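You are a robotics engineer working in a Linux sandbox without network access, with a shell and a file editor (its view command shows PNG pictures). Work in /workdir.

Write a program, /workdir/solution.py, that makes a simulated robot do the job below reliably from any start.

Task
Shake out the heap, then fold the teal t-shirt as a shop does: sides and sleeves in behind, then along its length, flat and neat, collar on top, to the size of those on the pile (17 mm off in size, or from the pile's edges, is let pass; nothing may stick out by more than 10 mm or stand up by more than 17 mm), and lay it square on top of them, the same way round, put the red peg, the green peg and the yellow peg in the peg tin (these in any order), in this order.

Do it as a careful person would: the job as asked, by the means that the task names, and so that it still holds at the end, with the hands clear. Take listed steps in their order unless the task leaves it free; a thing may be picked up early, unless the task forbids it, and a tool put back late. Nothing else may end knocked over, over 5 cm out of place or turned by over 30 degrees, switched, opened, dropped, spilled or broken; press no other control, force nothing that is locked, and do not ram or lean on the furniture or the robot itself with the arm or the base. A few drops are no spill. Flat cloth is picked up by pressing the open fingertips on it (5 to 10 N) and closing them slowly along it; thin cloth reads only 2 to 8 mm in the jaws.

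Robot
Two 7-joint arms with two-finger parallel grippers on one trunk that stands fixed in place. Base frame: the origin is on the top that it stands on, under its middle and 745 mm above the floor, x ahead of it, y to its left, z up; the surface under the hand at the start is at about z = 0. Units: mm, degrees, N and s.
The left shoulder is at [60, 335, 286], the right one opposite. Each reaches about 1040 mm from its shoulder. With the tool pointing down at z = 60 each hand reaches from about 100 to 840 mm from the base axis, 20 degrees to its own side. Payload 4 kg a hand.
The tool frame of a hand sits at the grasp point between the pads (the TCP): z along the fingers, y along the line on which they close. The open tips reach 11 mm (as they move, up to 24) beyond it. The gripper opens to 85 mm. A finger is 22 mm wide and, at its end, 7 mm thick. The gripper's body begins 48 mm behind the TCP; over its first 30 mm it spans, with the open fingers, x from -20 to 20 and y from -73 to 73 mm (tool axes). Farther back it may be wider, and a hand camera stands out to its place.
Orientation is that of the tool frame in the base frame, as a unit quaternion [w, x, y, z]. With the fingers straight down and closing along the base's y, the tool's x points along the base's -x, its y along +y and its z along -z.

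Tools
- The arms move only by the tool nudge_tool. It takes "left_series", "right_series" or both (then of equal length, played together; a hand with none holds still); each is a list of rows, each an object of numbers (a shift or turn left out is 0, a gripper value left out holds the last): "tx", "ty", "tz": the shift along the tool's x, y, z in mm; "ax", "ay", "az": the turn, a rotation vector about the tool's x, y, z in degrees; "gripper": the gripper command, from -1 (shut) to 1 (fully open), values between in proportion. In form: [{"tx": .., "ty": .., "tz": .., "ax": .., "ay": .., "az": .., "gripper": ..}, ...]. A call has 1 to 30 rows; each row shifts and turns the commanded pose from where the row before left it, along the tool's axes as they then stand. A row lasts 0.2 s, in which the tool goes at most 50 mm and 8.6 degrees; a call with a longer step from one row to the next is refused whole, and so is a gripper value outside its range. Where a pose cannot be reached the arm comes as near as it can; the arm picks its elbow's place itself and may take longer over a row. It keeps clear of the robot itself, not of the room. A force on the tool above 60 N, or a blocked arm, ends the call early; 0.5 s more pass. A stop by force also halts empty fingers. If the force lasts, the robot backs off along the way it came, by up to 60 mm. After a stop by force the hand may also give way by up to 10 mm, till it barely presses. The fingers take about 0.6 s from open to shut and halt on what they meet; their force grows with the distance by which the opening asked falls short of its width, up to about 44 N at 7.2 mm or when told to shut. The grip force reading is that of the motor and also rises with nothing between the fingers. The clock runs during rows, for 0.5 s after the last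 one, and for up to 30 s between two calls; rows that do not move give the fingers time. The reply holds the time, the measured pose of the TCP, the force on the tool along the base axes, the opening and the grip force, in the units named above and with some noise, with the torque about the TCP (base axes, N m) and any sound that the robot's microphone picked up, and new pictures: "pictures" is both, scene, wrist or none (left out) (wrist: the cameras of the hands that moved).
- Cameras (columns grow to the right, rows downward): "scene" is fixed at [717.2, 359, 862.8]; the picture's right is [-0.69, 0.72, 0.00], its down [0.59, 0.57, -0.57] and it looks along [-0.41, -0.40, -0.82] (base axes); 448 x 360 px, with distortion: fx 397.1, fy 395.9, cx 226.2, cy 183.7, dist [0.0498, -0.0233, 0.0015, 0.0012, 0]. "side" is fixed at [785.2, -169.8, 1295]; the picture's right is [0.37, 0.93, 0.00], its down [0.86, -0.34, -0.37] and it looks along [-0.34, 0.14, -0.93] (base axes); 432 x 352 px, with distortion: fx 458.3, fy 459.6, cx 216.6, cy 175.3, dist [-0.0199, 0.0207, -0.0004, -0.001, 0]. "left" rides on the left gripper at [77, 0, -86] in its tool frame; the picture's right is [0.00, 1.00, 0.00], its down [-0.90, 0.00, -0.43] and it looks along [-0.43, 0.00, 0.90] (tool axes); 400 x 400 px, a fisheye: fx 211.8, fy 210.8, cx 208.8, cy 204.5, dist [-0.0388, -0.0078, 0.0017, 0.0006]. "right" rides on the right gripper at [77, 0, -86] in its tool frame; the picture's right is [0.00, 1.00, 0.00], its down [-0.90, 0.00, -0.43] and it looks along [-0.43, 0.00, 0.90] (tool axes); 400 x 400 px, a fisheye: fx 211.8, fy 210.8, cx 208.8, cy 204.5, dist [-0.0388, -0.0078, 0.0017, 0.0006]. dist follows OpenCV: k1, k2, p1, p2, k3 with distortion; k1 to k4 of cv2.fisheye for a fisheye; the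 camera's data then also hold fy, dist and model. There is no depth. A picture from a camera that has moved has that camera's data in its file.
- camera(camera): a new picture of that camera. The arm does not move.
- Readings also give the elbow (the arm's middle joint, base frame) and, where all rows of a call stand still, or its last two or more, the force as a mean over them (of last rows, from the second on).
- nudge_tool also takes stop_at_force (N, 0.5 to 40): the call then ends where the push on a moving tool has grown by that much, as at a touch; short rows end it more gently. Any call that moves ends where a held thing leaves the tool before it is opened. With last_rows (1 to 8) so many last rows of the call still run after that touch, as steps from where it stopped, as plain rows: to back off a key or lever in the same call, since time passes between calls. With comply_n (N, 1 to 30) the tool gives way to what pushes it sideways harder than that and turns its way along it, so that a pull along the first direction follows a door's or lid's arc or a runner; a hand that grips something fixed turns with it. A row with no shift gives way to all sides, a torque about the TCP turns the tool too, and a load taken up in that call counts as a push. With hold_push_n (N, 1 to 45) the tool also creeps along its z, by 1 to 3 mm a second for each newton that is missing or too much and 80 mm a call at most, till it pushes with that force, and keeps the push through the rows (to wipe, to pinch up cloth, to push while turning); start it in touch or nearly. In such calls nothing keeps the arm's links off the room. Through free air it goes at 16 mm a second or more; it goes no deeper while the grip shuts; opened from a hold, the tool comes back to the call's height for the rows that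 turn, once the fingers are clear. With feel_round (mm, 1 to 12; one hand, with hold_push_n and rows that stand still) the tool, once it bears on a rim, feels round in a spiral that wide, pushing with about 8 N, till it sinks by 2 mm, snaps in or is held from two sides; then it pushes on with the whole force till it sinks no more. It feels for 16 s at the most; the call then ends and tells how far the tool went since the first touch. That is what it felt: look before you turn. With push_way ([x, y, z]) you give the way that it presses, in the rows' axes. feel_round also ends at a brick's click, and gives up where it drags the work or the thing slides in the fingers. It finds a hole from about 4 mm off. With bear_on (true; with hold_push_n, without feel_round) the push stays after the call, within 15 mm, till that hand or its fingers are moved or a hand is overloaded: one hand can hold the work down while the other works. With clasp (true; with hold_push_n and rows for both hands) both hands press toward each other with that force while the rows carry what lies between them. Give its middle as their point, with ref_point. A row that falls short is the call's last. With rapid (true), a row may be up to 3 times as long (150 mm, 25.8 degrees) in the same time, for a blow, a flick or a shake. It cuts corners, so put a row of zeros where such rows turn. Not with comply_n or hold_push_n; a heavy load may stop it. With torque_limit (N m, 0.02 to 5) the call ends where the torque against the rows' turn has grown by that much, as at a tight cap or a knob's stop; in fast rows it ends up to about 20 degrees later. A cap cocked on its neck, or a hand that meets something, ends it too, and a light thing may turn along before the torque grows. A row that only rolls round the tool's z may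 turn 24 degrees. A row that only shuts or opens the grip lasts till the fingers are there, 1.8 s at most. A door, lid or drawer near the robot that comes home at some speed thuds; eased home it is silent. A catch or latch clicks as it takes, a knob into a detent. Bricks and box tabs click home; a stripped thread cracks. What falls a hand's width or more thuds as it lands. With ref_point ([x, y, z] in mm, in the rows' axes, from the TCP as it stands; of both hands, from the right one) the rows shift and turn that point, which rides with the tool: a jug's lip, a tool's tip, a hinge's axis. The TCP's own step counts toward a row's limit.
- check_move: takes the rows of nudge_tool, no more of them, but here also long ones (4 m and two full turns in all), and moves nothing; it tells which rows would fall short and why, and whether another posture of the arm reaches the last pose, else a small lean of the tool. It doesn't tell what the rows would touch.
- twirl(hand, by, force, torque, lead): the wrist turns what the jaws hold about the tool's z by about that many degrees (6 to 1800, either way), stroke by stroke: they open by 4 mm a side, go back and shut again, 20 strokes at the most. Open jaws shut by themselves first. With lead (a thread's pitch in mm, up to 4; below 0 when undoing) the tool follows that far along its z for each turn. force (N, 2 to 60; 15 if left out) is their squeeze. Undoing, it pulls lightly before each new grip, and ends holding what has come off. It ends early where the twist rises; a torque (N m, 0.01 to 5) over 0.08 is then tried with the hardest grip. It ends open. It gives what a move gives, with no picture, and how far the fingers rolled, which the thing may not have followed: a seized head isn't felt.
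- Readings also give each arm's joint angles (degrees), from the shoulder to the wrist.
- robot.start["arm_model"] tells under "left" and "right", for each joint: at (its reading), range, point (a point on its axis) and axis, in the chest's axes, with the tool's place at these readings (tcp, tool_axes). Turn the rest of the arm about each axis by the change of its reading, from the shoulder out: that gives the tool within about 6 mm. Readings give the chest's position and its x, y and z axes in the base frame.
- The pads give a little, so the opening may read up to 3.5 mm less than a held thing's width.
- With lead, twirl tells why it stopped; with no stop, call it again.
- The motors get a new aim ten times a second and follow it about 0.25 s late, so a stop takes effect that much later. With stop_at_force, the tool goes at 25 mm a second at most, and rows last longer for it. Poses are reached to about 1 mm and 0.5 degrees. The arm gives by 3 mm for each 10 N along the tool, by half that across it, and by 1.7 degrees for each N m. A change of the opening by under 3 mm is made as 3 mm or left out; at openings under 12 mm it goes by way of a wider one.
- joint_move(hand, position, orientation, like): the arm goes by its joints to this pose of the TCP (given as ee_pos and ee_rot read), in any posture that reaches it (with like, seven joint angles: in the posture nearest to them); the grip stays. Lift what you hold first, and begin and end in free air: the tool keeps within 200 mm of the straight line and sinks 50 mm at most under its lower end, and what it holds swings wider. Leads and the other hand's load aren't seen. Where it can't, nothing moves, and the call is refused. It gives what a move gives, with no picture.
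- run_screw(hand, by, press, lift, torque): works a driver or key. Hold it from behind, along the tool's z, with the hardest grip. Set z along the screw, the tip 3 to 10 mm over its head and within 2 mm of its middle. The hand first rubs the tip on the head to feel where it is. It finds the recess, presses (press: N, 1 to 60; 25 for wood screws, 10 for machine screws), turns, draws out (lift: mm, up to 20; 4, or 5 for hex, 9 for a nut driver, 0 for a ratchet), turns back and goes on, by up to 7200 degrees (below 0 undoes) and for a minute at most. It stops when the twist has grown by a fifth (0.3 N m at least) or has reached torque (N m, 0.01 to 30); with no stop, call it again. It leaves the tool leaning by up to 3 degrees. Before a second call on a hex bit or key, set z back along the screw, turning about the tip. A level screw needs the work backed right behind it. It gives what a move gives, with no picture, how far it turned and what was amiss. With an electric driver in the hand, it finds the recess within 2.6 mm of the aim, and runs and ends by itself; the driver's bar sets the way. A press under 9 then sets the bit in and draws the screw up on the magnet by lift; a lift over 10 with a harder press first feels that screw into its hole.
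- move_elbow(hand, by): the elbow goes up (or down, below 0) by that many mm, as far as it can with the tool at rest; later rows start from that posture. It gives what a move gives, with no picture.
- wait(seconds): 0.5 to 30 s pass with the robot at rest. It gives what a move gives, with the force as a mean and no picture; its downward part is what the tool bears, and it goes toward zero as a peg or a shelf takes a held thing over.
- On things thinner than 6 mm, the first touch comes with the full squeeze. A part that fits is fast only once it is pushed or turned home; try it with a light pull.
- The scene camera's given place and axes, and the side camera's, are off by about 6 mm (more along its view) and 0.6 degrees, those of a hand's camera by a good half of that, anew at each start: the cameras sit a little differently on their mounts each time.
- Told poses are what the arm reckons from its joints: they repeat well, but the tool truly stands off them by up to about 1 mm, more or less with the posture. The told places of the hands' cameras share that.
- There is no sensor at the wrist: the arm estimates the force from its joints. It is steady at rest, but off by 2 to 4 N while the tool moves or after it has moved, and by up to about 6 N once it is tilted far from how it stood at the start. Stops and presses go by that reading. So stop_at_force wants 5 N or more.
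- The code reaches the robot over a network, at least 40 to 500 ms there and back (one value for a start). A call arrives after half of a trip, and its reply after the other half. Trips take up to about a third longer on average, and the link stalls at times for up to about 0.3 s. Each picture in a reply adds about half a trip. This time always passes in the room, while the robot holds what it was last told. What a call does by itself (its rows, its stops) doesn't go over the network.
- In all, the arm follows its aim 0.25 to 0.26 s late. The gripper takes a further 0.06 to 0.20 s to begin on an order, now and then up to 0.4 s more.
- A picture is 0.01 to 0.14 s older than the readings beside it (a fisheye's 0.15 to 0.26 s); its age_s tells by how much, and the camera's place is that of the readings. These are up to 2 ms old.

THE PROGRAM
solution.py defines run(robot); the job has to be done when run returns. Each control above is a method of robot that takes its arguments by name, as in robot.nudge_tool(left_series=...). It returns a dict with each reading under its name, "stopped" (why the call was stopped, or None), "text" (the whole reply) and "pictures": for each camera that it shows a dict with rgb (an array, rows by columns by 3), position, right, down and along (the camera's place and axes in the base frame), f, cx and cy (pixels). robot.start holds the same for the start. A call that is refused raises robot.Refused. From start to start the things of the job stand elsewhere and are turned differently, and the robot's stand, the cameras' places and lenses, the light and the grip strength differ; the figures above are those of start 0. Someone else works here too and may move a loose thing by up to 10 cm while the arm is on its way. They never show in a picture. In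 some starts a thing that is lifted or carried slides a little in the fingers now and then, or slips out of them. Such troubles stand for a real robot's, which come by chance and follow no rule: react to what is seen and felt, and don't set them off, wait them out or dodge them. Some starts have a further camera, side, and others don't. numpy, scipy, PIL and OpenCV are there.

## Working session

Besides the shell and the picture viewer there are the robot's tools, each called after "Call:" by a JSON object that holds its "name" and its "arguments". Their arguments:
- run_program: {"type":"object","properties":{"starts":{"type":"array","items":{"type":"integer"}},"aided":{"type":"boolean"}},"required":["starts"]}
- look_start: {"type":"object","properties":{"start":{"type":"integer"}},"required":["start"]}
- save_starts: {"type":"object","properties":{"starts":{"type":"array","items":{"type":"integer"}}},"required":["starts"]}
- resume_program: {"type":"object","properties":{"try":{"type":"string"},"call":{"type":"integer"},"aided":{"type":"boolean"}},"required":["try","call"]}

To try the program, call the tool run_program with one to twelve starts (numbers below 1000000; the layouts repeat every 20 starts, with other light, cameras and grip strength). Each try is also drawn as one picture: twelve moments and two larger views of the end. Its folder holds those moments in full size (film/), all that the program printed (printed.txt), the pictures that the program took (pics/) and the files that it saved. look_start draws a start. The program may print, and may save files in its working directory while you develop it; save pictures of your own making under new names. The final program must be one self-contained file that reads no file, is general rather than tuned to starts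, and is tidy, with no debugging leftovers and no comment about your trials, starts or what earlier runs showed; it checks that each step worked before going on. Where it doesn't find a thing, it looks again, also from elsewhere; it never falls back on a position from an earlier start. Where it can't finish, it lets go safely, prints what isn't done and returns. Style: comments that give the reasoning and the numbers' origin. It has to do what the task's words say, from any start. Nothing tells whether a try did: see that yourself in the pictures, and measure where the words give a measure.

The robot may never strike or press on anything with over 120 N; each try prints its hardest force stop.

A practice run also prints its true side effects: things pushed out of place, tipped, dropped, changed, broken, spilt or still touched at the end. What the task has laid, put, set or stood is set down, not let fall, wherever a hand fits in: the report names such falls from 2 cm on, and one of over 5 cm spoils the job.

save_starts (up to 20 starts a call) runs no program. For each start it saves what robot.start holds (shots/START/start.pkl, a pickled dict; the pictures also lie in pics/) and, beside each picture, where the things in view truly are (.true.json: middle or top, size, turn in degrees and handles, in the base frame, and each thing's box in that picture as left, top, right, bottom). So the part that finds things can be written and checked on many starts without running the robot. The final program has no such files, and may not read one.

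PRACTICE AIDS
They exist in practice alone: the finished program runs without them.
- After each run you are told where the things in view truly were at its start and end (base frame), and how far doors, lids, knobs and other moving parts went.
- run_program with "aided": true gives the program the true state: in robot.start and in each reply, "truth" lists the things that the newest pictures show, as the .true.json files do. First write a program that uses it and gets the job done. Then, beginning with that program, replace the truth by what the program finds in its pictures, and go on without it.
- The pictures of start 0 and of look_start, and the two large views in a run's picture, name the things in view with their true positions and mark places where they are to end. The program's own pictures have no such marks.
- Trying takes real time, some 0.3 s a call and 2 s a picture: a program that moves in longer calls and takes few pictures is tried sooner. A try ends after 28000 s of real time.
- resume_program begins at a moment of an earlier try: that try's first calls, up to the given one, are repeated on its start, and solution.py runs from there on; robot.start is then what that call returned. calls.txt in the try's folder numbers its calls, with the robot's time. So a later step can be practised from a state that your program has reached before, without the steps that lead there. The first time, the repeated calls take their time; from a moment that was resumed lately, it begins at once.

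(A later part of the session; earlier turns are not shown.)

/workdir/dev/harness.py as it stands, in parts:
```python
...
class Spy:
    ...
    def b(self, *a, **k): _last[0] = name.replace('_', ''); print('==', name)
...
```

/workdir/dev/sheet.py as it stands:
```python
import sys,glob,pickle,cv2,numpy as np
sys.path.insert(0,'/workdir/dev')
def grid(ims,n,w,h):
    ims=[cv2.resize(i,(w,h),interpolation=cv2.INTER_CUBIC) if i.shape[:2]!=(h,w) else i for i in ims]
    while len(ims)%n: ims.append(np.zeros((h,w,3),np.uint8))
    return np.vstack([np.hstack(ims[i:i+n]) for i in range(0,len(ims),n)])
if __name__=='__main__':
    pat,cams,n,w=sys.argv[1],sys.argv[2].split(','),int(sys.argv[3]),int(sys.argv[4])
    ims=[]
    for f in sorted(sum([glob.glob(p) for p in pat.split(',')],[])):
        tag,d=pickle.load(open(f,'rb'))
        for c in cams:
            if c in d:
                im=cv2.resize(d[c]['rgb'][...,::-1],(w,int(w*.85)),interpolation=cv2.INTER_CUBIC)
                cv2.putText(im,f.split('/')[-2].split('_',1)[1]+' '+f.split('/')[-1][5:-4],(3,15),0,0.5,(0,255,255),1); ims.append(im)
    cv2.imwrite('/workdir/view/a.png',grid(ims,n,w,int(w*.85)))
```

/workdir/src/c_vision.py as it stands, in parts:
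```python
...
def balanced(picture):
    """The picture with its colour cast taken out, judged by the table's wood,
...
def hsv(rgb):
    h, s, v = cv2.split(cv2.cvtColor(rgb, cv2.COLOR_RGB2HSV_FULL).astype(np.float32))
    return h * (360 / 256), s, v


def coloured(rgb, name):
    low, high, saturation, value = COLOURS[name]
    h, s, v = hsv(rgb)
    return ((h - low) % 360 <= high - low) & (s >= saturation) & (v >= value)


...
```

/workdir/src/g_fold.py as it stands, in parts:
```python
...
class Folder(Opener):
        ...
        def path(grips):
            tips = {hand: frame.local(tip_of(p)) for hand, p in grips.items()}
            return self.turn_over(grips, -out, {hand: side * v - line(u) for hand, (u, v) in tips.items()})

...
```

```bash
cd /workdir; cat src/g_fold.py src/h_pegs.py src/i_job.py
```

```text
# ------------------------------------------------------------------ folding

PILE_TOP = 51.0      # two folded shirts on their board
THICK = 21.0         # each of them
RIM = 2.0            # of their outline lies in shade and is not seen as pink
NARROWER = 4.0       # the side folds' lines, than the pile: the strip spreads when it is folded again
LONGER = 10.0        # cloth that the fold across the length takes up
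DRAG = {1: 7.0, -1: 14.0}    # the laid shirt springs back by this when it is let go; more if it was turned over
STATIONS = np.array([30, 90, 150, 210, 270, 330, 375])       # where the strip's width is measured

# What the task lets pass (mm).
TOLERANCE = {'size': 17, 'edges': 17, 'sticks out': 10, 'stands up': 17}


def pink(pictures, top):
    """The pile's top shirt, at the height where it is widest. Its shaded rim is
    as red as the carpet may look, so it is first found by its lit top."""
    views = [flatten(p, top - 16) for p in pictures]
    lit, whole = (agreed(views, lambda rgb: coloured(rgb, name)) for name in ('magenta', 'pink'))
    near = morph(largest(morph(lit, cv2.MORPH_OPEN, 3)), cv2.MORPH_DILATE, 30)
    return ndimage.binary_fill_holes(largest(morph(whole & near, cv2.MORPH_OPEN, 3)))


class Folder(Opener):
    """Folds the open shirt and lays it on the pile."""

    def again(self, step, *arguments):
        """A pinch that missed has spoilt nothing: look, and try once more."""
        for _ in range(2):
            try:
                return step(*arguments)
            except Missed as missed:
                print('Trying again:', missed)
                self.release()
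                self.look(z=8)
        return step(*arguments)

    def views_round(self, xy):
        """Four views, each from above one quarter of the pile. Each sees the edges
        next to it nearly end on, and together they tell heights."""
        self.park('left')
        return [self.view_from_above(xy + offset, 230) for offset in ((65, 60), (-45, 60), (-45, -60), (65, -60))]

    def find_pile(self):
        """Measure the pile's top shirt: its frame (u from the collar to the fold), size and height."""
        for y in (-200, -400, 200):
            self.look(y)
            mask = pink(self.pictures, PILE_TOP)
            if mask.sum() * CELL ** 2 > 20000:
                pictures = self.views_round(MAP[mask].mean(0))
                mask = pink(pictures, PILE_TOP)
                if mask.sum() * CELL ** 2 > 25000:
                    break
        else:
            raise Trouble('the pile was not found')
        # This height carries the camera's own error, which then drops out of the sizes.
        self.top = np.percentile(relief(pictures, mask, PILE_TOP - THICK), 96)
        mask = pink(pictures, self.top)
        self.pile, length, width = package(mask)
        self.length, self.width = length + 2 * RIM, width + 2 * RIM
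        self.edges = [side + RIM for side in sides(mask, self.pile, self.length, self.width)]

    def turn_over(self, grips, across, radii):
        """Poses that carry the pinched edge to its mirror place beyond the fold.

        across is the way from the edge to the fold and on, radii the cloth between
        each hand and the fold. The edge ends 13 mm up, on the layers beneath it.
        """
        path = []
        for angle in np.arange(22.5, 181, 22.5):
            c, s = way(angle)
            poses = {}
            for hand, p in grips.items():
                # Under the circle round the fold, so that the cloth never pulls.
                rise = min(0.9 * radii[hand] * s, 0.8 * radii[hand] * (1 - abs(c)) + 30 * s)
                poses[hand] = tip_pose(hand, tip_of(p)[:2] + across * radii[hand] * (1 - c),
                                       rise + 13 * np.sin(np.radians(angle / 2)), p[3], p[4:] - across * angle / 18)
            path.append(poses)
        return path

    def side_spots(self, frame, side):
        """Ways to take a side, best first: by the hem and on the sleeve, where they
        lie farthest out. Turned a little, the hand by the hem can lean to reach farther."""
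        out = way(frame.heading + 90 * side)

        def best(places):
            options = []
            for u, extra in places:
                edge = self.shirt.edge(frame.at(u, 0), out)
                for bite in (9, 15, 21, 27):
                    spot = Spot(frame.at(u, side * (edge - bite)), bearing(out))
                    options.append((20 * self.table.cramped(spot.xy, spot.outward, 40) + bite + extra - 0.3 * edge, spot))
            return min(options, key=lambda option: option[0])[1]

        far = best([(u, 0.15 * abs(u - 340)) for u in range(280, 371, 10)])
        near = best([(22, 0), (34, 6), (50, 20)])
        options = []
        for freedom, order in itertools.product((0, 45), (HANDS, HANDS[::-1])):
            spots = dict(zip(order, (Spot(near.xy, near.outward, freedom=freedom), far)))
            options.append((pinch_poses(spots)[0] + freedom + 10 * (order[0] == HANDS[side < 0]), spots))
        return [spots for _, spots in sorted(options, key=lambda option: option[0])]

    def fold_side(self, frame, side, line):
        """Fold one side over; line(u) is how far from the middle the fold is to lie."""
        out = way(frame.heading + 90 * side)

        def path(grips):
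            tips = {hand: frame.local(tip_of(p)) for hand, p in grips.items()}
            return self.turn_over(grips, -out, {hand: side * v - line(u) for hand, (u, v) in tips.items()})

        for spots in self.side_spots(frame, side):
            poses = pinch_poses(spots)[1]
            legs = together(approach(poses) + path(poses))
            if self.arms.reaches({hand: leg + list(wiped(hand, leg[-1], -40 * out)) for hand, leg in legs.items()}):
                break
        else:
            raise Trouble('a side of the shirt is out of reach')
        self.carry(path(self.pinch(spots)), step=30)
        self.check_grip()
        self.release(opening=30, wipe=-40 * out)

    def strip_edges(self, frame, side):
        return np.array([self.shirt.edge(frame.at(u, 0), way(frame.heading + 90 * side)) for u in STATIONS])

    def fold_sides(self, frame):
        """The second fold makes up for where the first one came to lie."""
        half = (self.width - NARROWER) / 2
        self.again(self.fold_side, frame, -1, lambda u: half)
        self.look(z=6)
        done = np.poly1d(np.polyfit(STATIONS, self.strip_edges(frame, -1), 1))
        self.again(self.fold_side, frame, 1, lambda u: half + np.clip(half - 3 - done(u), -12, 12))
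        self.look(z=8)
        widths = self.strip_edges(frame, 1) + self.strip_edges(frame, -1) - self.width
        self.demand({'size': max(widths.max(), -widths[3:].mean() - 10)})

    def end_spots(self, frame, end, opening, bite, floor):
        """The two corners at the far (1) or near (-1) end of the strip or the
        folded shirt, 71 mm to either side, where the flaps lie."""
        out = end * way(frame.heading)
        spots = {}
        for hand in HANDS:
            start = frame.at(0, SIDE[hand] * 71)
            spots[hand] = Spot(start + (self.shirt.edge(start, out) - bite) * out, bearing(out), opening, 30, floor)
        return spots

    def fold_length(self, heading):
        """Bring the hem over the sleeves, which keeps them in. The chest is still underneath."""
        frame, length, _ = package(self.shirt.mask, heading)
        out = way(frame.heading)
        grips = self.pinch(self.end_spots(frame, -1, 40, 9, 1.0))
        line = length / 2 - self.length - LONGER
        radii = {hand: line - frame.local(tip_of(p))[0] for hand, p in grips.items()}
        self.carry(self.turn_over(grips, out, radii), step=30)
        self.check_grip()
        self.release(opening=30, wipe=45 * out)

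    def transfer(self, heading, end, floor):
        """Take the folded shirt by its fold, peel it up, and lay it on the pile collar first.
        The face that hangs towards the robot comes to lie on top: so it is turned
        over if the fold is its near end (-1), and not if that is its far end (1)."""
        frame, length, _ = package(self.shirt.mask, heading)
        # The outer finger stands 12 mm beyond the fold, so that all layers come.
        grips = self.pinch(self.end_spots(frame, end, 56, 16, floor + 3), self.pile.heading - frame.heading)
        half = np.linalg.norm(tip_of(grips['left']) - tip_of(grips['right'])) / 2
        held, aside = np.mean([frame.local(tip_of(p)) for p in grips.values()], axis=0) * [end, 1]
        hang = length - 36

        def over(place, u, z):
            # The wrists stay out beyond x = 330, else the left arm would meet the right shoulder.
            lean = np.degrees(np.arcsin(np.clip(330 - place.at(u, 0)[0], 0, 200) / 334))
            return {hand: tip_pose(hand, place.at(u, aside + SIDE[hand] * half), z,
                                   grips[hand][3] + place.heading - frame.heading,
                                   -SIDE[hand] * 6 * way(place.heading + 90) - lean * way(place.heading))
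                    for hand in HANDS}

        # The collar comes down 20 mm beyond its place and is dragged there, which keeps the layers taut.
        first, last = -self.length / 2 - 20, held + DRAG[end]
        clear = hang + PILE_TOP + 50
        peeled = end * (held - 0.7 * hang)
        self.carry([over(frame, end * (held - 25), floor + 50), over(frame, peeled, floor + hang + 10),
                    over(frame, peeled, clear), over(self.pile, first, clear)], step=35)
        self.check_grip()
        self.carry([over(self.pile, first, clear - 35), over(self.pile, first + 70, clear - 80),
                    over(self.pile, last - 30, PILE_TOP + 40), over(self.pile, last, PILE_TOP + 14)], step=25)
        self.check_grip()
        self.release(opening=40, wipe=40 * way(self.pile.heading))

    def inspect(self):
        """Measure the shirt on the pile by each of the task's terms (mm)."""
        pictures = self.views_round(self.pile.origin)
        # Against the white board, the middle of a blurred edge lies at a higher level than against wood.
        shirt = self.shirt = Shirt(pictures, self.top + 12, 0.07)
        if shirt.area < 0.6 * self.length * self.width or not shirt.chest_up:
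            raise Trouble('the shirt does not lie on the pile with its chest up')
        beyond = (abs(self.pile.local(MAP[pink(pictures, self.top)])) - [self.length / 2, self.width / 2]).max(1)
        if ((beyond > 5) & (beyond < 100)).sum() > 40:
            raise Trouble('the pile has moved')
        frame, length, width = package(shirt.mask, self.pile.heading)
        edges = sides(shirt.mask, self.pile, self.length, self.width)
        heights = relief(pictures, shirt.mask, self.top)
        return {'size': max(abs(length - self.length), abs(width - self.width)),
                'edges': max(abs(own - below).max() for own, below in zip(edges, self.edges)),
                'sticks out': max(side.max() - np.median(side) for side in sides(shirt.mask, frame, length, width)),
                'stands up': np.percentile(heights, 99.5) - min(np.median(heights), self.top + THICK)}

    def amiss(self, faults):
        return [name for name, fault in faults.items() if fault > self.strictness * TOLERANCE[name]]

    def demand(self, faults):
        if self.amiss(faults) and not self.last_attempt:
            raise Trouble('the fold is amiss in its %s' % ', '.join(self.amiss(faults)))

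    def fold_and_lay(self):
        frame = self.open_shirt()
        self.fold_sides(frame)
        self.again(self.fold_length, frame.heading)
        # The pile may have been moved meanwhile.
        self.find_pile()
        self.look(z=15)
        # Seen aslant from over the lane, the folded shirt's thickness adds 8 mm to its length.
        self.demand({'size': abs(package(self.shirt.mask, frame.heading)[1] - 8 - self.length)})
        self.again(self.transfer, frame.heading, -1, 0)
        faults = self.inspect()
        for _ in range(2):
            if self.amiss(faults) != ['edges']:
                break
            self.transfer(self.pile.heading, 1, PILE_TOP)
            faults = self.inspect()
        if self.amiss(faults):
            raise Trouble('the shirt on the pile is amiss: %s' % ', '.join(
                '%s %.0f mm' % (name, faults[name]) for name in self.amiss(faults)))

    def stack_shirt(self):
        """A fold that comes out badly is shaken out and made anew. The first
        attempts keep a margin to the task's limits, for the error of measuring."""
        self.find_pile()
        for self.strictness in (0.8, 0.87, 0.94, 1.0, 1.0):
            try:
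                return self.fold_and_lay()
            except Trouble as trouble:
                print('Trying again:', trouble)
                self.abandon()
        self.last_attempt = True
        self.fold_and_lay()


# --------------------------------------------------------------------- pegs

PEG_LENGTH = 90.0
TIN = (125.0, 90.0)      # outside; its walls are 3 mm thick
TIN_FLOOR, TIN_RIM = 13.0, 44.0
CARRY = 60.0             # height of the fingertips with a peg: just over the rim, so that a slip falls little


def peg_cells(picture, name, z):
    """Cells of a peg's colour, and the cells of which that can be told: in view, and
    away from the shirts and the tray, whose edges can look alike."""
    rgb, valid = flatten(picture, z)
    large = morph(coloured(rgb, 'teal') | coloured(rgb, 'pink') | coloured(rgb, 'orange'), cv2.MORPH_OPEN, 10)
    valid &= ~morph(large & valid, cv2.MORPH_DILATE, 12)
    return coloured(rgb, name) & valid, valid


def find_peg(picture, name, z=14.0):
    """The peg's frame, or None: the best place for a bar of its colour with none
    of that colour round it, which tells it from the red carpet too."""
    mask, valid = peg_cells(picture, name, z)
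    offsets = np.stack(np.meshgrid(*[np.arange(-70, 71, CELL)] * 2, indexing='ij'), -1)
    options = []
    for heading in np.arange(0, 180, 7.5):
        u, v = abs(np.moveaxis(turned(offsets, -heading), -1, 0))
        bar, flanks, ends = ((part / part.sum()).astype(np.float32) for part in (
            (u < 40) & (v < 4.5), (u < 40) & (abs(v - 16) < 3), (abs(u - 61) < 6) & (v < 6)))
        score = (cv2.filter2D(mask.astype(np.float32), -1, bar)
                 - cv2.filter2D((mask | ~valid).astype(np.float32), -1, 1.3 * flanks + 0.4 * ends))
        options.append((score.max(), heading, MAP.reshape(-1, 2)[score.argmax()]))
    score, heading, middle = max(options, key=lambda option: option[0])
    if score < 0.35:
        return None
    u, v = Frame(middle, heading).local(MAP[mask]).T
    own = (abs(u) < 56) & (abs(v) < 11)
    slope, offset = np.polyfit(u[own], v[own], 1)
    along = (u[own].min() + u[own].max()) / 2 if np.ptp(u[own]) < PEG_LENGTH + 10 else 0.0
    return Frame(Frame(middle, heading).at(along, offset + slope * along), heading + np.degrees(np.arctan(slope)))


def find_tin(picture, slack):
    """The tin's frame, u along it, or None. Seen aslant, its side adds to its
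    outline, for which slack (mm) allows."""
    rgb, valid = flatten(picture, TIN_RIM)
    blue = morph(coloured(rgb, 'blue') & valid, cv2.MORPH_OPEN, 2)
    labels, count = ndimage.label(morph(blue, cv2.MORPH_CLOSE, 14))
    for label in range(1, count + 1):
        box = cv2.boxPoints(cv2.minAreaRect(MAP[labels == label].astype(np.float32)))
        long, short = sorted((box[1] - box[0], box[2] - box[1]), key=np.linalg.norm, reverse=True)
        excess = np.linalg.norm([long, short], axis=1) + CELL - TIN
        if (excess > -12).all() and (excess < slack).all():
            return Frame(box.mean(0), wrap(bearing(long), 180))
    return None


class PegPacker(Hands):
    """Puts the pegs in the tin with the right hand, on whose side they lie."""

    def search(self, find, near=None):
        """Look where a thing was last seen, then all over the table; what is
        found from high up is looked at again from 240 mm straight above it."""
        if near is not None:
            found = find(self.view_from_above(near, 155))
            if found and np.linalg.norm(found.origin - near) < 40:
                return found
        for xy in ((580, -380), (580, -60), (330, -480), (330, -120), (470, 200)):
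            found = find(self.view_from_above(np.array(xy, float), 320))
            if found:
                found = find(self.view_from_above(found.origin, 155))
            if found:
                return found
        return None

    def locate_tin(self):
        self.tin = self.search(lambda picture: find_tin(picture, 40), self.tin and self.tin.origin)
        if self.tin is None:
            raise Trouble('the peg tin was not found')

    def in_tin(self, peg):
        """Both ends within the walls; a peg that leans on the rim has one beyond them."""
        ends = self.tin.local(peg.at(np.array([-1, 1]) * (PEG_LENGTH / 2 - 3), 0))
        return (abs(ends) < np.array(TIN) / 2 - 2).all()

    def pegs_outside(self):
        self.locate_tin()
        self.pegs = {name: find_peg(self.picture, name, TIN_FLOOR + 8) for name in PEGS}
        self.packed = {name: peg for name, peg in self.pegs.items() if peg and self.in_tin(peg)}
        return [name for name in PEGS if name not in self.packed]

    def pack_pegs(self):
        self.tin = None
        self.park('left')
        for attempt in range(12):
            outside = self.pegs_outside()
            if not outside:
                return
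            name = outside[attempt % len(outside)]
            try:
                self.pick_peg(name)
                self.put_peg(name)
            except Trouble as trouble:
                print('Trying again:', trouble)
                self.set_down()
        raise Trouble('not in the tin: the %s peg' % ', the '.join(self.pegs_outside()))

    def has_peg(self):
        """A peg is 15 mm thick, and the pads give by up to 3.5 mm."""
        return 6 < self.arms.opening('right') < 20

    def pick_peg(self, name):
        arms = self.arms
        peg = self.search(lambda picture: find_peg(picture, name), self.pegs[name] and self.pegs[name].origin)
        if peg is None:
            raise Trouble('the %s peg was not found' % name)
        heading = wrap(peg.heading, 180, middle=self.tin.heading)
        # 30 mm leaves 7 mm a side for the camera's error, and fits between a peg and its neighbours.
        p = Spot(peg.origin, heading + 90, 30, floor=0).poses('right', facing=heading)[1][0]
        arms.move({'right': [(shifted(p, dz=CARRY + 20), 30), shifted(p, dz=30)]})
        p = arms.touch_down('right', p[2] - 1)
        beside = self.beside_board(peg, tip_of(p)[2])
        if beside is not None:
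            # One finger stands on the board and the peg lies below it: draw the peg away first.
            p = shifted(p, dz=1.2)
            arms.move({'right': [p, (shifted(p, *(14 * beside)), 22, 5)]})
            p = arms.touch_down('right', tip_reach(22) - 1)
        p = shifted(p, dz=2.5)
        arms.move({'right': [p, (p, 0), (p, 0, 2)]})
        if self.has_peg():
            arms.move({'right': [shifted(p, dz=CARRY - tip_of(p)[2])]}, step=20)
        if not self.has_peg():
            raise Trouble('the %s peg is not in the fingers' % name)

    def beside_board(self, peg, floor):
        """If the fingers stopped on the 9 mm board though the peg has bare wood
        on one side: the way to that side."""
        rgb, _ = flatten(self.picture, 5)
        wood = [sample(wooden(rgb), peg.at(np.arange(-10, 11, 4.0), side * 13)).mean() for side in (1, -1)]
        if floor > 5 and max(wood) > 0.7:
            return way(peg.heading + (90 if wood[0] > wood[1] else -90))
        return None

    def put_peg(self, name):
        arms = self.arms
        # With the camera over the tin: it may have been moved, and the peg may have slid.
        grip = arms.goal['right']
        lean = grip[4:] @ way(grip[3])
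        heading = wrap(self.tin.heading, 180, middle=grip[3])
        p = tip_pose('right', self.tin.origin - 77 * way(heading), CARRY, heading, lean * way(heading))
        arms.move({'right': [p]}, step=30, pictures='wrist')
        picture = self.photo('right')
        tin = find_tin(picture, 14)
        if tin is None or not self.has_peg():
            raise Trouble('the tin has moved, or the peg has slipped')
        self.tin = tin
        u, v = Frame(tip_of(p)[:2], heading).local(MAP[peg_cells(picture, name, CARRY + 6)[0]]).T
        end = u[(abs(v) < 10) & (u < 75)]
        slid = np.clip(end.max() - PEG_LENGTH / 2, -20, 20) if len(end) else 0.0
        # The walls leave 18 mm to either side of the middle for a peg and the opening fingers.
        taken = [tin.local(peg.origin)[1] for peg in self.packed.values()]
        slot = max((18, -18, 0), key=lambda v: min([abs(v - other) for other in taken], default=0))
        heading = wrap(tin.heading, 180, middle=heading)
        p = tip_pose('right', tin.at(0, slot) - slid * way(heading), CARRY, heading, lean * way(heading))
        arms.move({'right': [p, shifted(p, dz=TIN_RIM + 6 - CARRY)]}, step=30)
        p = arms.touch_down('right', p[2] - CARRY + TIN_FLOOR + 1)
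        self.let_peg_go(p)

    def let_peg_go(self, p):
        p = shifted(p, dz=1.5)
        self.arms.insist({'right': [(p, 24), (p, 24, 2), (shifted(p, dz=70), 24, 3)]})

    def set_down(self):
        """After a mishap: a peg still held goes back on whatever is beneath it."""
        try:
            p = self.arms.touch_down('right', tip_reach(0)) if self.has_peg() else self.arms.goal['right']
            self.let_peg_go(p)
        except Trouble as trouble:
            print(trouble)


# ------------------------------------------------------------------ the job

class Job(Folder, PegPacker):

    def __init__(self, robot):
        super().__init__(robot)
        self.strictness = 1.0
        self.last_attempt = False

    def survey(self):
        """Calibrate the hand cameras, map the table and choose the lane."""
        # The hands start with their cameras towards the robot; they swing round where they have room.
        apart = {hand: pose([400, SIDE[hand] * 210], 380, self.arms.goal[hand][3]) for hand in HANDS}
        self.arms.travel(apart)
        for hand in HANDS:
            self.arms.repose(hand, pose(apart[hand], 380))
        self.calibrate()
        for y in (-150, 150):
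            self.look(y)
        self.lane = self.table.lane()

    def do_shirt(self):
        self.survey()
        try:
            self.stack_shirt()
        finally:
            self.abandon()

    def clear_hands(self):
        self.arms.travel(HOME)


def run(robot):
    job = Job(robot)
    for name, step in (('folding and stacking the shirt', job.do_shirt), ('putting the pegs in the tin', job.pack_pegs),
                       ('drawing the hands back', job.clear_hands)):
        try:
            step()
        except (Trouble, robot.Refused) as trouble:
            print('Not done: %s, because %s' % (name, trouble))
```

```bash
cd /workdir; cat dev/harness.py dev/e10.py dev/build.sh dev/sm.sh dev/ctx.sh dev/lg.sh dev/fin.py dev/hmap.py
```

```text
# ======== dev harness
import os, sys, time, pickle, traceback
def START(): return int(os.getcwd().split('start')[-1].split('_')[0])
V = {}
real_run = run
class Spy:
    def __init__(s, robot):
        s.r = robot; s.start = robot.start; s.Refused = robot.Refused; s.t0 = time.time(); s.n = 0; s.truth = {}; s.clock = 0
        s.take(robot.start)
    def take(s, rep):
        for x in rep.get('truth', []) or []:
            if 'centre' in x: s.truth[x['name']] = x
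    def __getattr__(s, name):
        f = getattr(s.r, name)
        def g(**kw):
            if s.clock > V.get('limit', 9999): raise SystemError('sim time limit')
            rep = f(**kw); s.n += 1; s.take(rep)
            if name == 'check_move' and 'short by' in rep['text']: print('   CHECK', rep['text'][:260].replace('\n', ' | '))
            if 'left_ee_pos' in rep and name != 'check_move':
                s.clock = rep['clock']
                n = max([len(v) for k, v in kw.items() if k.endswith('series')] + [0])
                fr = sys._getframe(1)
                while fr.f_code.co_name in ('move', 'carry', 'insist', 'travel', 'g'): fr = fr.f_back
                print(f"   #{s.n} {time.time()-s.t0:.0f}/{rep['clock']:.1f} {fr.f_code.co_name} n{n} " + ' '.join(
                    f"{h[0].upper()}{np.round(rep[h+'_ee_pos']).astype(int).tolist()} w{rep[h+'_gripper_width']} f{np.round(rep[h+'_wrist_force']).astype(int).tolist()} j{np.round(rep[h+'_joint angles'])[[2,5,6]].astype(int).tolist()} e{round(rep[h+'_elbow'][2])}".replace(', ', ',') for h in HANDS)
                    + (' STOP ' + str(rep['stopped']) if rep['stopped'] else '')
                    + ''.join(' |' + l for l in rep['text'].split('\n') if not l.startswith(('clock', 'left_', 'right_', 'chest', 'left joints', 'right joints', 'truth')))[:300])
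            return rep
        return g
SPY = None
_snaps = [0]
def keep(tag, pictures, quiet=False, **more):
    _snaps[0] += 1
    t = SPY.truth.get('teal t-shirt')
    print('SNAP', _snaps[0], tag, t and not quiet and str({k: (np.array(v).astype(int).tolist() if k != 'lies_open' else v) for k, v in t.items() if k in ('top_z', 'own_corners', 'corners', 'lies_open', 'neck')}).replace(', ', ','))
    pickle.dump(dict(tag=tag, pictures=list(pictures), truth=dict(SPY.truth), call=SPY.n, **more), open(f'snap_{_snaps[0]:03d}_{tag}.pkl', 'wb'))
_last = ['start']
def hook(cls, name, before=None, after=None):
    f = getattr(cls, name)
    def g(self, *a, **k):
        if before: before(self, *a, **k)
        r = f(self, *a, **k)
        if after: after(self, r, *a, **k)
        return r
    setattr(cls, name, g)
def _mark(name):
    def b(self, *a, **k): _last[0] = name.replace('_', ''); print('==', name)
    return b
for _n in ('tip_pass', 'hem_pass', 'shoulder_pass', 'abandon', 'fold_side', 'fold_length', 'transfer', 'fetch', 'lay_across'): hook(Job, _n, _mark(_n))
def _looked(J, r, y=None, z=4.0):
    tag = _last[0] if y is None or J.lane is None else 'side'
    keep(tag, J.pictures, quiet=tag == 'side', yc=J.lane.at(LENGTH / 2, 0)[1] if y is None else y, lane=J.lane and (J.lane.origin, J.lane.heading), z=z, done=True)
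hook(Job, 'look', after=_looked)
def _round(J, r, xy): J.round = r
hook(Job, 'views_round', after=_round)
def _pile(J, r):
    k = SPY.truth.get('folded pink t-shirt'); F = k and Frame(k['centre'][:2], k['yaw'] - 90)
    print('PILE', J.pile.origin, round(J.pile.heading, 1), round(J.length, 1), round(J.width, 1), J.top, k and ('err', F.local(J.pile.origin), round(wrap(J.pile.heading - F.heading), 1)))
    keep('pink', J.round, quiet=True, F=(J.pile.origin, J.pile.heading), done=True)
hook(Job, 'find_pile', after=_pile)
_inspect = Job.inspect
def _ins(J):
    try: r = _inspect(J); print('INSPECT', {k: round(float(v), 1) for k, v in r.items()}); return r
    finally: keep('pile', J.round, F=(J.pile.origin, J.pile.heading), size=(J.length, J.width, J.top), edges=J.edges, done=True)
Job.inspect = _ins
hook(Job, 'survey', after=lambda J, r: print('LANE', J.lane.origin, J.lane.heading, 'errors', J.errors))
hook(Job, 'demand', before=lambda J, f: print('DEMAND', {k: round(float(v), 1) for k, v in f.items()}))
hook(Job, 'strip_edges', after=lambda J, r, f, s: print('edges', s, r.round()))
hook(Shirt, 'hem', after=lambda S, r, e=None: print('hem', round(r[1]), round(r[2], 1), 'print', S.chest_up))
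hook(Shirt, 'spread_out', after=lambda S, r, h: print('lie', r[0].origin, round(r[0].heading), {k: round(v) for k, v in r[1].items()}))
hook(Shirt, 'tucked', after=lambda S, r, f: print('tucked', round(r)))
hook(Arms, 'untangle', before=lambda A: print('UNTANGLE'))
_package = package
def package(mask, heading=None):
    r = _package(mask, heading); print('package', r[0].origin, round(r[0].heading, 1), round(r[1], 1), round(r[2], 1)); return r
def harness(main):
    def run(robot):
        global SPY
        out = sys.stdout; sys.stdout = open('log.txt', 'w', buffering=1)
        np.set_printoptions(legacy='1.25', precision=1, suppress=True)
        SPY = Spy(robot); err = None
        try: main(SPY)
        except Exception: traceback.print_exc(file=sys.stdout); err = traceback.format_exc()[-200:]
        sys.stdout = out
        print('real', round(time.time() - SPY.t0), err or '')
    return run

def profile(J, F, z, tag, far=200):
    A = J.arms
    h = F.heading + 90
    p = pose(F.at(0, far), z + 43, h, -70 * way(h))
    up = pose(F.at(0, far + 60), 260, h, -25 * way(h))
    try:
        J.park('right')
        A.move({'left': [shifted(A.goal['left'], dz=max(0, 200 - A.goal['left'][2])), (up, 85)]})
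        if A.reaches({'left': [p]}):
            A.move({'left': [p, (p, 85, 2)]}, pictures='wrist')
            keep(tag, [A.read['pictures']['left']], F=(F.origin, F.heading))
            A.move({'left': [up]})
    except Trouble as t: print(t)
def main(robot):
    S = START(); V.update(dict(limit=520), **VARIANTS.get(S, {})); print(V)
    globals().update({k: v for k, v in V.items() if k.isupper()})
    J = Job(robot); J.survey(); J.find_pile(); J.strictness = 9
    for _ in range(2):
        try: J.fold_and_lay(); break
        except Trouble as t:
            print('FAILED', t)
            if 'pile' in str(t): break
            J.abandon()
    profile(J, J.pile, 85, 'profile')
VARIANTS = {s: dict(HOLD=(125, 145)[i % 2], NARROWER=(4, 4, -2, -2)[i % 4]) for i, s in enumerate([60, 67, 69, 70, 72, 76, 77, 78, 62, 63, 64, 66])}
run = harness(main)
#!/bin/bash
cd /workdir; cat src/[a-z]_*.py dev/harness.py "$@" > solution.py; python3 -c "import solution"
#!/bin/bash
# sm.sh run starts...: compact story
r=$1; shift
for s in "$@"; do echo "--- $s"; grep -hE "^==|Trying|FAILED|INSPECT|DEMAND|UNTANGLE|STOP stopped.*(60|block|left the)|^tall|Not done|SNAP [0-9]+ pile" /workdir/runs/${r}_start$s/log.txt | sed -E "s/^== //; s/_pass//; s/SNAP ([0-9]+) pile .*'top_z': ([0-9]+).*/top\2/; s/^ +(#[0-9]+) [0-9\/.]+ ([a-z_]+) .*STOP (.{60}).*/\1 \2 \3/; s/'//g; s/Trying again: /! /" | tr '\n' ';' | fold -w 4000; echo; done
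#!/bin/bash
# ctx.sh run start pattern before after [nth]
n=$(grep -nE "$3" /workdir/runs/$1_start$2/log.txt | sed -n "${6:-1}p" | cut -d: -f1)
echo "--- $2"; W=${W:-400} /workdir/dev/lg.sh $1 $2 $((n-$4)) $((n+$5)) | grep -v "^SNAP" | sed -E 's/ hand out of reach, approached as far as the arm can//g; s/ \(1 is at the shoulder\)//g; s/ w85\.[0-9]//g'
#!/bin/bash
# lg.sh run start [from to]
sed -n "${3:-1},${4:-9999}p" /workdir/runs/$1_start$2/log.txt | sed -E 's/^ +//; s/ [0-9]+\/([0-9]+)\.[0-9]/ \1/; s/ \|$//; s/\(the readings are from after the stop\)//; s/; the commanded pose is now the measured one//g' | cut -c1-${W:-250}
"""fin.py run starts tags width: close-ups. tag[:index]; ortho for top views, raw for profiles"""
import sys
sys.path[:0]=['/workdir/dev']
from lays import *
run,starts,tags=sys.argv[1],sys.argv[2].split(','),sys.argv[3].split(','); W=int(sys.argv[4]) if len(sys.argv)>4 else 380
def bright(im):
    m=coloured(im[...,::-1].copy(),'teal'); g=150/max(40,np.median(im[...,1][m])) if m.any() else 1
    return np.clip(im*g,0,255).astype(np.uint8)
ims=[]
for s in starts:
    for tag in tags:
        tg,_,ix=tag.partition(':'); ix=int(ix or -1)
        fs=load(f'/workdir/runs/{run}_start{s}/snap*_{tg}.pkl')
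        if tg=='open':
            al=load(f'/workdir/runs/{run}_start{s}/snap*.pkl'); fs=[a for a,b in zip(al,al[1:]) if 'foldside' in b and 'foldside' not in a]
        if len(fs)<=max(ix,-ix-1): ims.append(np.zeros((W,W,3),np.uint8)); continue
        f=fs[ix]; d=pickle.load(open(f,'rb')); t=d['truth'].get('teal t-shirt'); c=np.mean(t['corners'],0) if t else np.r_[d['F'][0],d.get('z',60)]
        if tg.startswith('profile'):
            p=d['pictures'][0]; F=Frame(*d['F']); U,Z=np.meshgrid(np.linspace(150,-150,W),np.linspace(210,-90,W)*0.5+20)
            uv=project(p,np.dstack([F.at(U,0*U+40),Z])).astype(np.float32); im=cv2.remap(p['rgb'][...,::-1],uv[...,0],uv[...,1],cv2.INTER_CUBIC)
            for z in (51,72,89): y=int(np.argmin(abs(Z[:,0]-z))); cv2.line(im,(0,y),(20,y),(0,255,255)); cv2.line(im,(W-20,y),(W,y),(0,255,255))
        else:
            R=255 if tg in('open','foldside','hempass','shoulderpass') else 160; z=68 if c[2]>40 else 10
            g=np.stack(np.meshgrid(np.linspace(-R,R,W)+c[0],np.linspace(-R,R,W)+c[1],indexing='ij'),-1)
            ps=d['pictures'] if len(d['pictures'])<3 else d['pictures'][:1]+d['pictures'][3:]
            im=np.mean([flatten(p if d.get('done') else balanced(p),z,g)[0] for p in ps],0).astype(np.uint8)[...,::-1].copy()
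            px=lambda p:(int((p[1]-c[1]+R)/2/R*W),int((p[0]-c[0]+R)/2/R*W))
            if c[2]>40:
                k=d['truth'].get('folded pink t-shirt'); F=Frame(k['centre'][:2],k['yaw']-90) if k else Frame(*d['F'])
                cv2.polylines(im,[np.array([px(p) for p in F.at(np.array([1,1,-1,-1])*114.5,np.array([1,-1,-1,1])*94.5)])],True,(255,255,255),1)
            if t:
                for q,col in zip(t['own_corners']+[t['neck']],[(0,0,255)]*2+[(255,0,0)]*2+[(255,255,255)]): cv2.circle(im,px(q),3,col,-1)
                for q in t['corners']: cv2.drawMarker(im,px(q),(0,255,255),0,7)
        im=bright(im); cv2.putText(im,f"{s} {tag} "+(f"top{t['top_z']:.0f}" if t else ''),(3,15),0,0.5,(0,0,0),2); ims.append(im)
n=len(tags)*max(1,1900//W//len(tags))
cv2.imwrite('/workdir/view/a.png',grid(ims,n,W,W))
"""hmap.py pattern: height maps of the shirt on the pile"""
import sys
sys.path[:0]=['/workdir/dev']
from lays import *
import inspect as _i
src=open('/workdir/src/c_vision.py').read(); a=src.index('def relief('); b=src.index('class Shirt')
exec(src[a:b].replace('def relief','def relief2').replace('return ndimage.median_filter(levels[fine.argmax(0)], 11)[depth > 10]','return ndimage.median_filter(levels[fine.argmax(0)], 11),depth>10,grid'))
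ims=[]
for f in load(sys.argv[1]):
    d=pickle.load(open(f,'rb')); L,W,top=d['size']; sh=Shirt(d['pictures'],top+12,0.07); F=Frame(*d['F'])
    if sh.area<20000: continue
    H,m,g=relief2(d['pictures'],sh.mask,top); H=H-top+51; t=d['truth']['teal t-shirt']
    im=cv2.applyColorMap(np.clip((H-55)*255/35,0,255).astype(np.uint8),cv2.COLORMAP_JET); im[~m]=40
    for q,col in zip(t['own_corners'],[(255,255,255)]*2+[(0,0,0)]*2): cv2.circle(im,(int(q[1]-g[0,0,1]),int(q[0]-g[0,0,0])),4,col,-1)
    fr,l,w=package(sh.mask,F.heading); k=d['truth'].get('folded pink t-shirt'); K=Frame(k['centre'][:2],k['yaw']-90); c=K.local(np.array(t['corners']))
    u,v=K.local(sh.rim).T
    txt=f"{f.split('/')[-2].replace('_start',' ')} top{t['top_z']:.0f} max{np.percentile(H[m],99.5):.0f} med{np.median(H[m]):.0f}"
    print(txt,f'size {l:.0f}x{w:.0f} turn {fr.heading-K.heading:.1f} u {u.min():.0f}..{u.max():.0f} v {v.min():.0f}..{v.max():.0f} true u {c[:,0].min():.0f}..{c[:,0].max():.0f} v {c[:,1].min():.0f}..{c[:,1].max():.0f}',t.get('size'))
    cv2.putText(im,txt,(3,15),0,0.5,(255,255,255),1); ims.append(im)
cv2.imwrite('/workdir/view/a.png',grid(ims,6,300,300))
```

```bash
cd /workdir; python3 dev/fin.py 012 60,67,69,70 open,foldside:0,foldside:-1,foldlength,pile:0 370; ls runs/012_start78 runs/012_start78/pics | head -40; tail -20 runs/012_start78/log.txt | cut -c1-250
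```

```text
runs/012_start78:
calls.txt
film
film.png
log.txt
pics
printed.txt
snap_001_start.pkl
snap_002_start.pkl
snap_003_side.pkl
snap_004_side.pkl
snap_005_side.pkl
solution.py

runs/012_start78/pics:
000_left.json
000_left.png
000_right.json
000_right.png
000_scene.json
000_scene.png
000_side.json
000_side.png
006_left.json
006_left.png
006_right.json
006_right.png
007_left.json
007_left.png
007_right.json
007_right.png
009_left.json
009_left.png
009_right.json
009_right.png
010_left.json
010_left.png
010_right.json
010_right.png
012_left.json
   #20 116/77.9 view_from_above n6 L[401,439,320] w85.2 f[-1,0,-2] j[14,76,20] e703 R[298,-473,229] w85.2 f[0,1,0] j[37,58,32] e706
   #21 124/83.0 look n16 L[390,335,399] w85.2 f[-1,0,-1] j[6,90,1] e706 R[389,64,402] w85.2 f[-2,0,0] j[-1,100,-50] e654
SNAP 5 side False
   #22 127/85.6 park n4 L[399,440,320] w85.2 f[-2,0,0] j[14,76,20] e703 R[389,64,402] w85.2 f[-1,0,-1] j[-1,100,-50] e654
   #23 133/89.3 view_from_above n14 L[399,440,320] w85.2 f[-2,0,0] j[14,76,20] e704 R[299,-363,230] w85.2 f[0,1,1] j[22,58,6] e706
   #24 136/91.5 view_from_above n6 L[399,440,320] w85.2 f[-2,0,0] j[14,76,20] e704 R[189,-363,228] w85.2 f[2,0,1] j[18,64,-1] e675
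   #25 140/93.8 view_from_above n6 L[399,440,320] w85.2 f[-2,0,0] j[14,76,20] e704 R[188,-483,231] w85.2 f[0,2,0] j[49,62,25] e685
   #26 144/96.0 view_from_above n6 L[399,440,320] w85.2 f[-2,0,0] j[14,76,20] e704 R[299,-483,230] w85.2 f[0,1,0] j[57,58,36] e706
Traceback (most recent call last):
  File "solution.py", line 1744, in run
    try: main(SPY)
         ~~~~^^^^^
  File "solution.py", line 1766, in main
    J = Job(robot); J.survey(); J.find_pile(); J.strictness = 9
                                ~~~~~~~~~~~^^
  File "solution.py", line 1704, in g
    r = f(self, *a, **k)
  File "solution.py", line 1251, in find_pile
    raise Trouble('the pile was not found')
<run_path>.Trouble: the pile was not found
```

View /workdir/view/a.png

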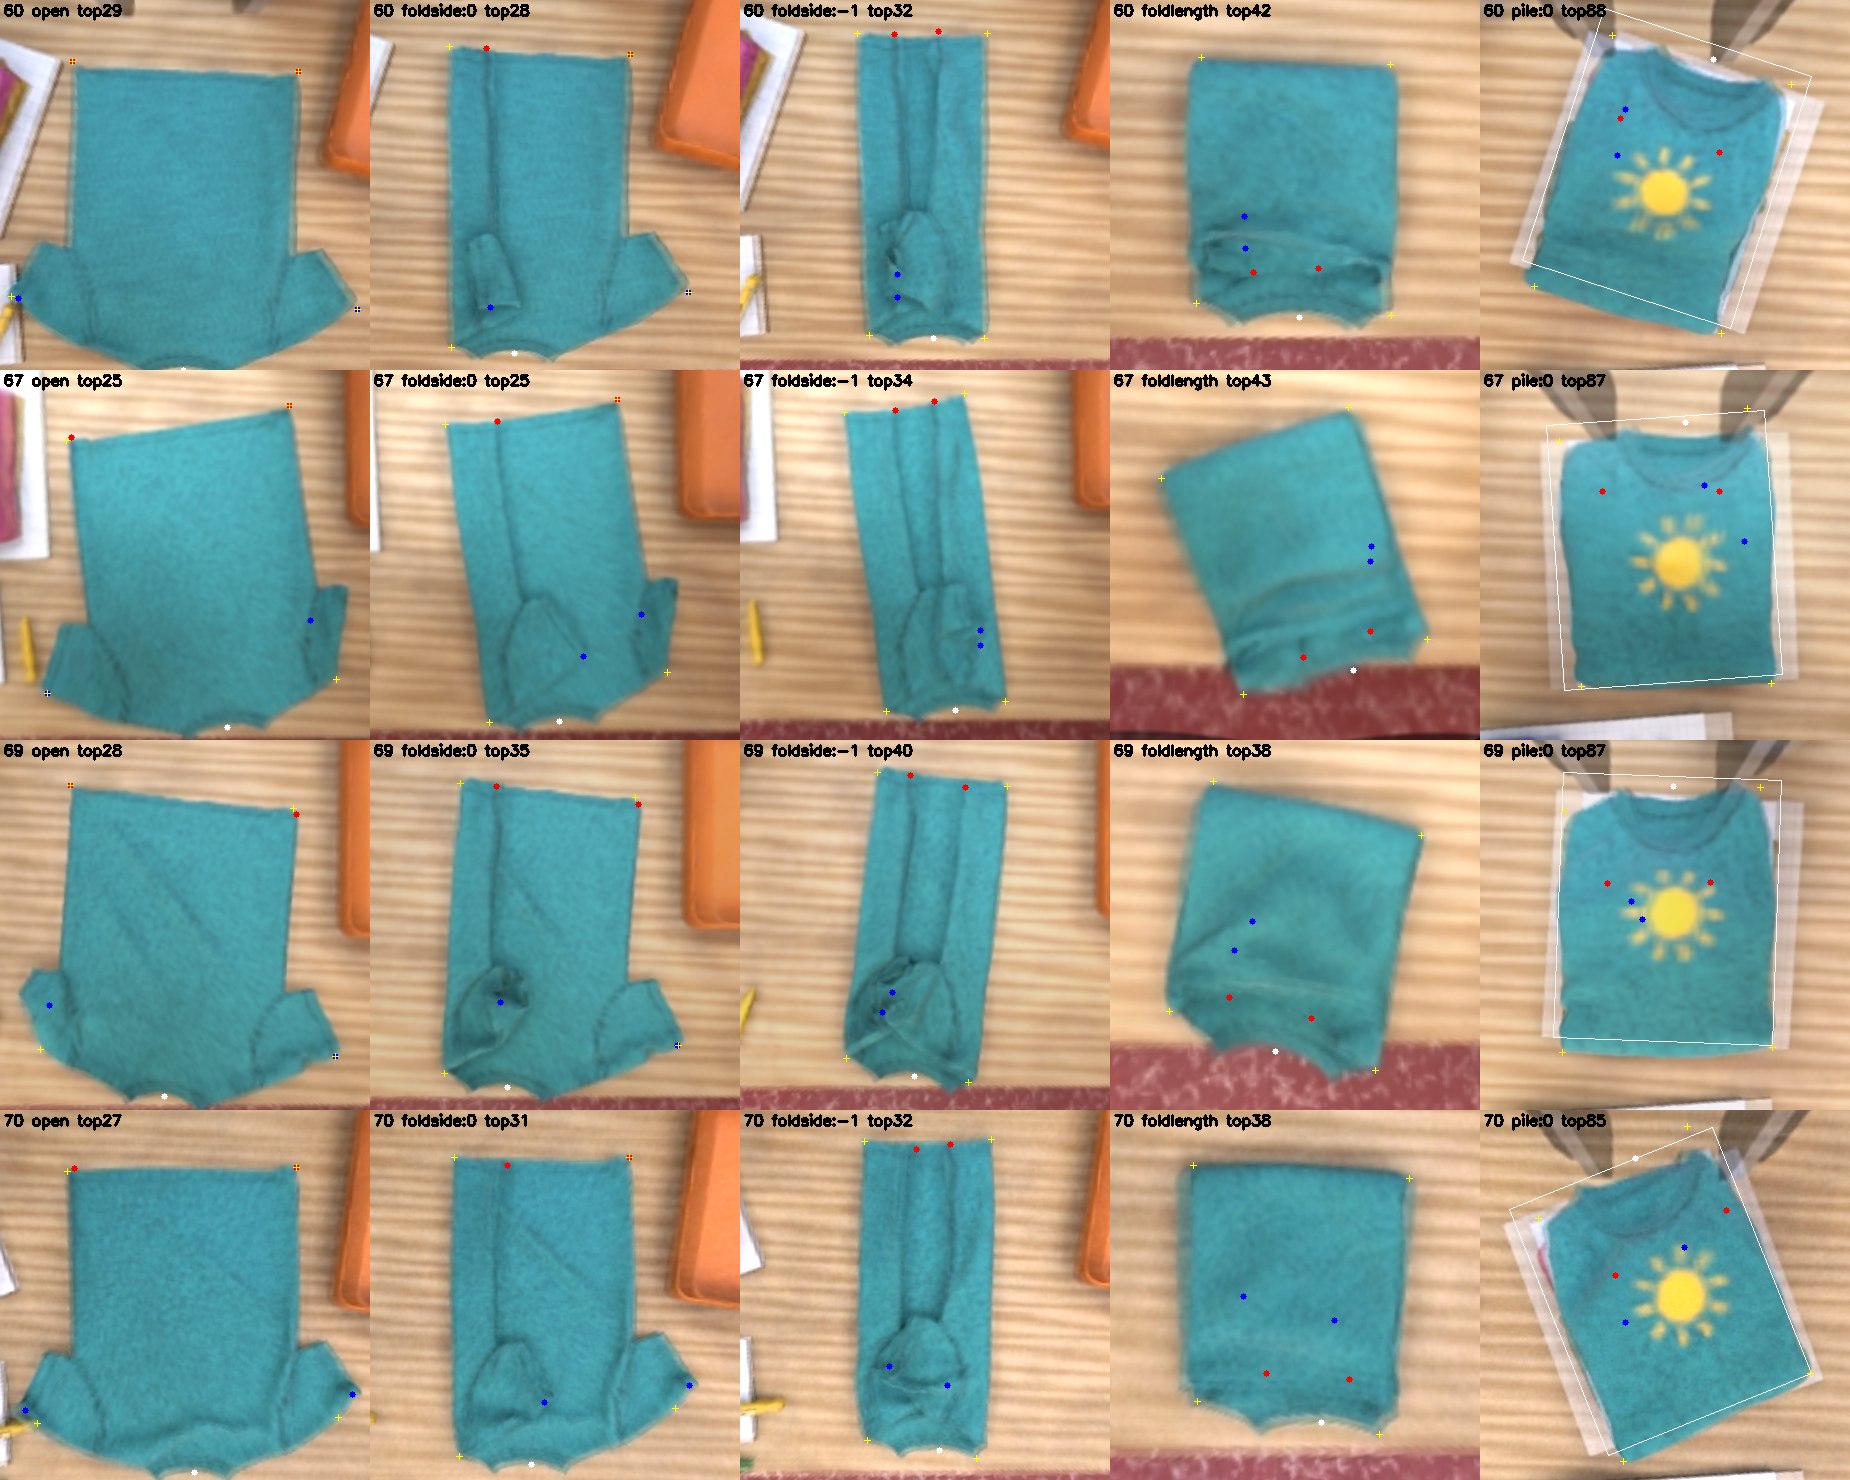

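```bash
cd /workdir; cat dev/lays.py; ls runs/012_start78/pics | grep png | tr '\n' ' '; cat > /tmp/p78.py <<'E'
import sys,json,glob
sys.path[:0]=['/workdir/dev']
from lays import *
ims=[]
for f in sorted(glob.glob('/workdir/runs/012_start78/pics/*_right.png'))[4:12]:
    rgb=cv2.imread(f)[...,::-1].copy(); b=balanced(dict(rgb=rgb))['rgb']
    h,s,v=hsv(b); m=coloured(b,'pink')
    print(f[-13:],m.sum(),coloured(b,'magenta').sum(),np.percentile(h[m],[5,25,50,75,95]).round(), np.percentile(hsv(rgb)[0][m],[50]).round())
    ims.append(b[...,::-1].copy())
cv2.imwrite('/workdir/view/a.png',grid(ims,4,400,400))
E
python3 /tmp/p78.py
```

```text
import sys,glob,pickle
sys.path[:0]=['/workdir/dev','/workdir/src']
from sheet import grid
exec(''.join(open(f).read() for f in sorted(glob.glob('/workdir/src/[a-z]_*.py'))))
def load(p):
    fs=sum([glob.glob(q) for q in p.split(',')],[])
    return sorted(fs,key=lambda f:(f.split('/')[-2].split('_')[0],int(f.split('/')[-2].split('start')[1].split('_')[0]),f))
def tile(f,draw=True):
    d=pickle.load(open(f,'rb')); d['pictures']=[balanced(p) for p in d['pictures']]; sh=Shirt(d['pictures'])
    (a,va),(b,vb)=sh.views[0],sh.views[-1]
    w=np.clip((MAP[...,1]-d['yc'])/60+.5,0.001,.999)*va; w2=(1-w)*vb+1e-6
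    im=((a*w[...,None]+b*w2[...,None])/(w+w2)[...,None]).astype(np.uint8)[...,::-1].copy()
    t=d['truth'].get('teal t-shirt')
    px=lambda p:(int((p[1]-MAP_Y[0])/CELL),int((p[0]-MAP_X[0])/CELL))
    if draw and t:
        for c,col in zip(t['own_corners']+[t['neck']],[(0,0,255)]*2+[(255,0,0)]*2+[(255,255,255)]): cv2.circle(im,px(c),3,col,-1)
    return d,sh,im,px
def crop(im,d,f,txt=''):
    j=px0=int((d['yc']+20-MAP_Y[0])/CELL); im=im[55:355,max(0,j-165):max(0,j-165)+330].copy()
    cv2.putText(im,f.split('/')[-2].split('_start')[1]+' '+f.split('/')[-1][6:-4]+' '+txt,(3,15),0,0.5,(0,0,0),3)
    cv2.putText(im,f.split('/')[-2].split('_start')[1]+' '+f.split('/')[-1][6:-4]+' '+txt,(3,15),0,0.5,(0,255,255),1); return im
if __name__=='__main__':
    ims=[]
    for f in load(sys.argv[1]):
        d,sh,im,px=tile(f); ims.append(crop(im,d,f,str(d['truth'].get('teal t-shirt',{}).get('lies_open',''))))
    w=int(sys.argv[3]); cv2.imwrite('/workdir/view/a.png',grid(ims,int(sys.argv[2]),w,int(w*300/330)))
000_left.png 000_right.png 000_scene.png 000_side.png 006_left.png 006_right.png 007_left.png 007_right.png 009_left.png 009_right.png 010_left.png 010_right.png 012_left.png 012_right.png 015_right.png 016_right.png 017_right.png 019_right.png 020_left.png 020_right.png 025_right.png 026_right.png 027_right.png 029_right.png 030_left.png 030_right.png 033_right.png 035_right.png 036_right.png 037_right.png 010_right.png 2832 2682 [321. 323. 325. 326. 335.] [328.]
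012_right.png 6316 5934 [325. 329. 330. 332. 335.] [330.]
015_right.png 16830 11962 [326. 330. 333. 336. 339.] [332.]
016_right.png 17564 14070 [328. 330. 332. 335. 338.] [332.]
017_right.png 17403 15700 [328. 329. 330. 333. 338.] [328.]
019_right.png 16695 14320 [328. 330. 332. 335. 338.] [332.]
020_right.png 6007 5657 [326. 330. 332. 333. 335.] [332.]
025_right.png 16652 11874 [326. 330. 332. 336. 339.] [332.]
```

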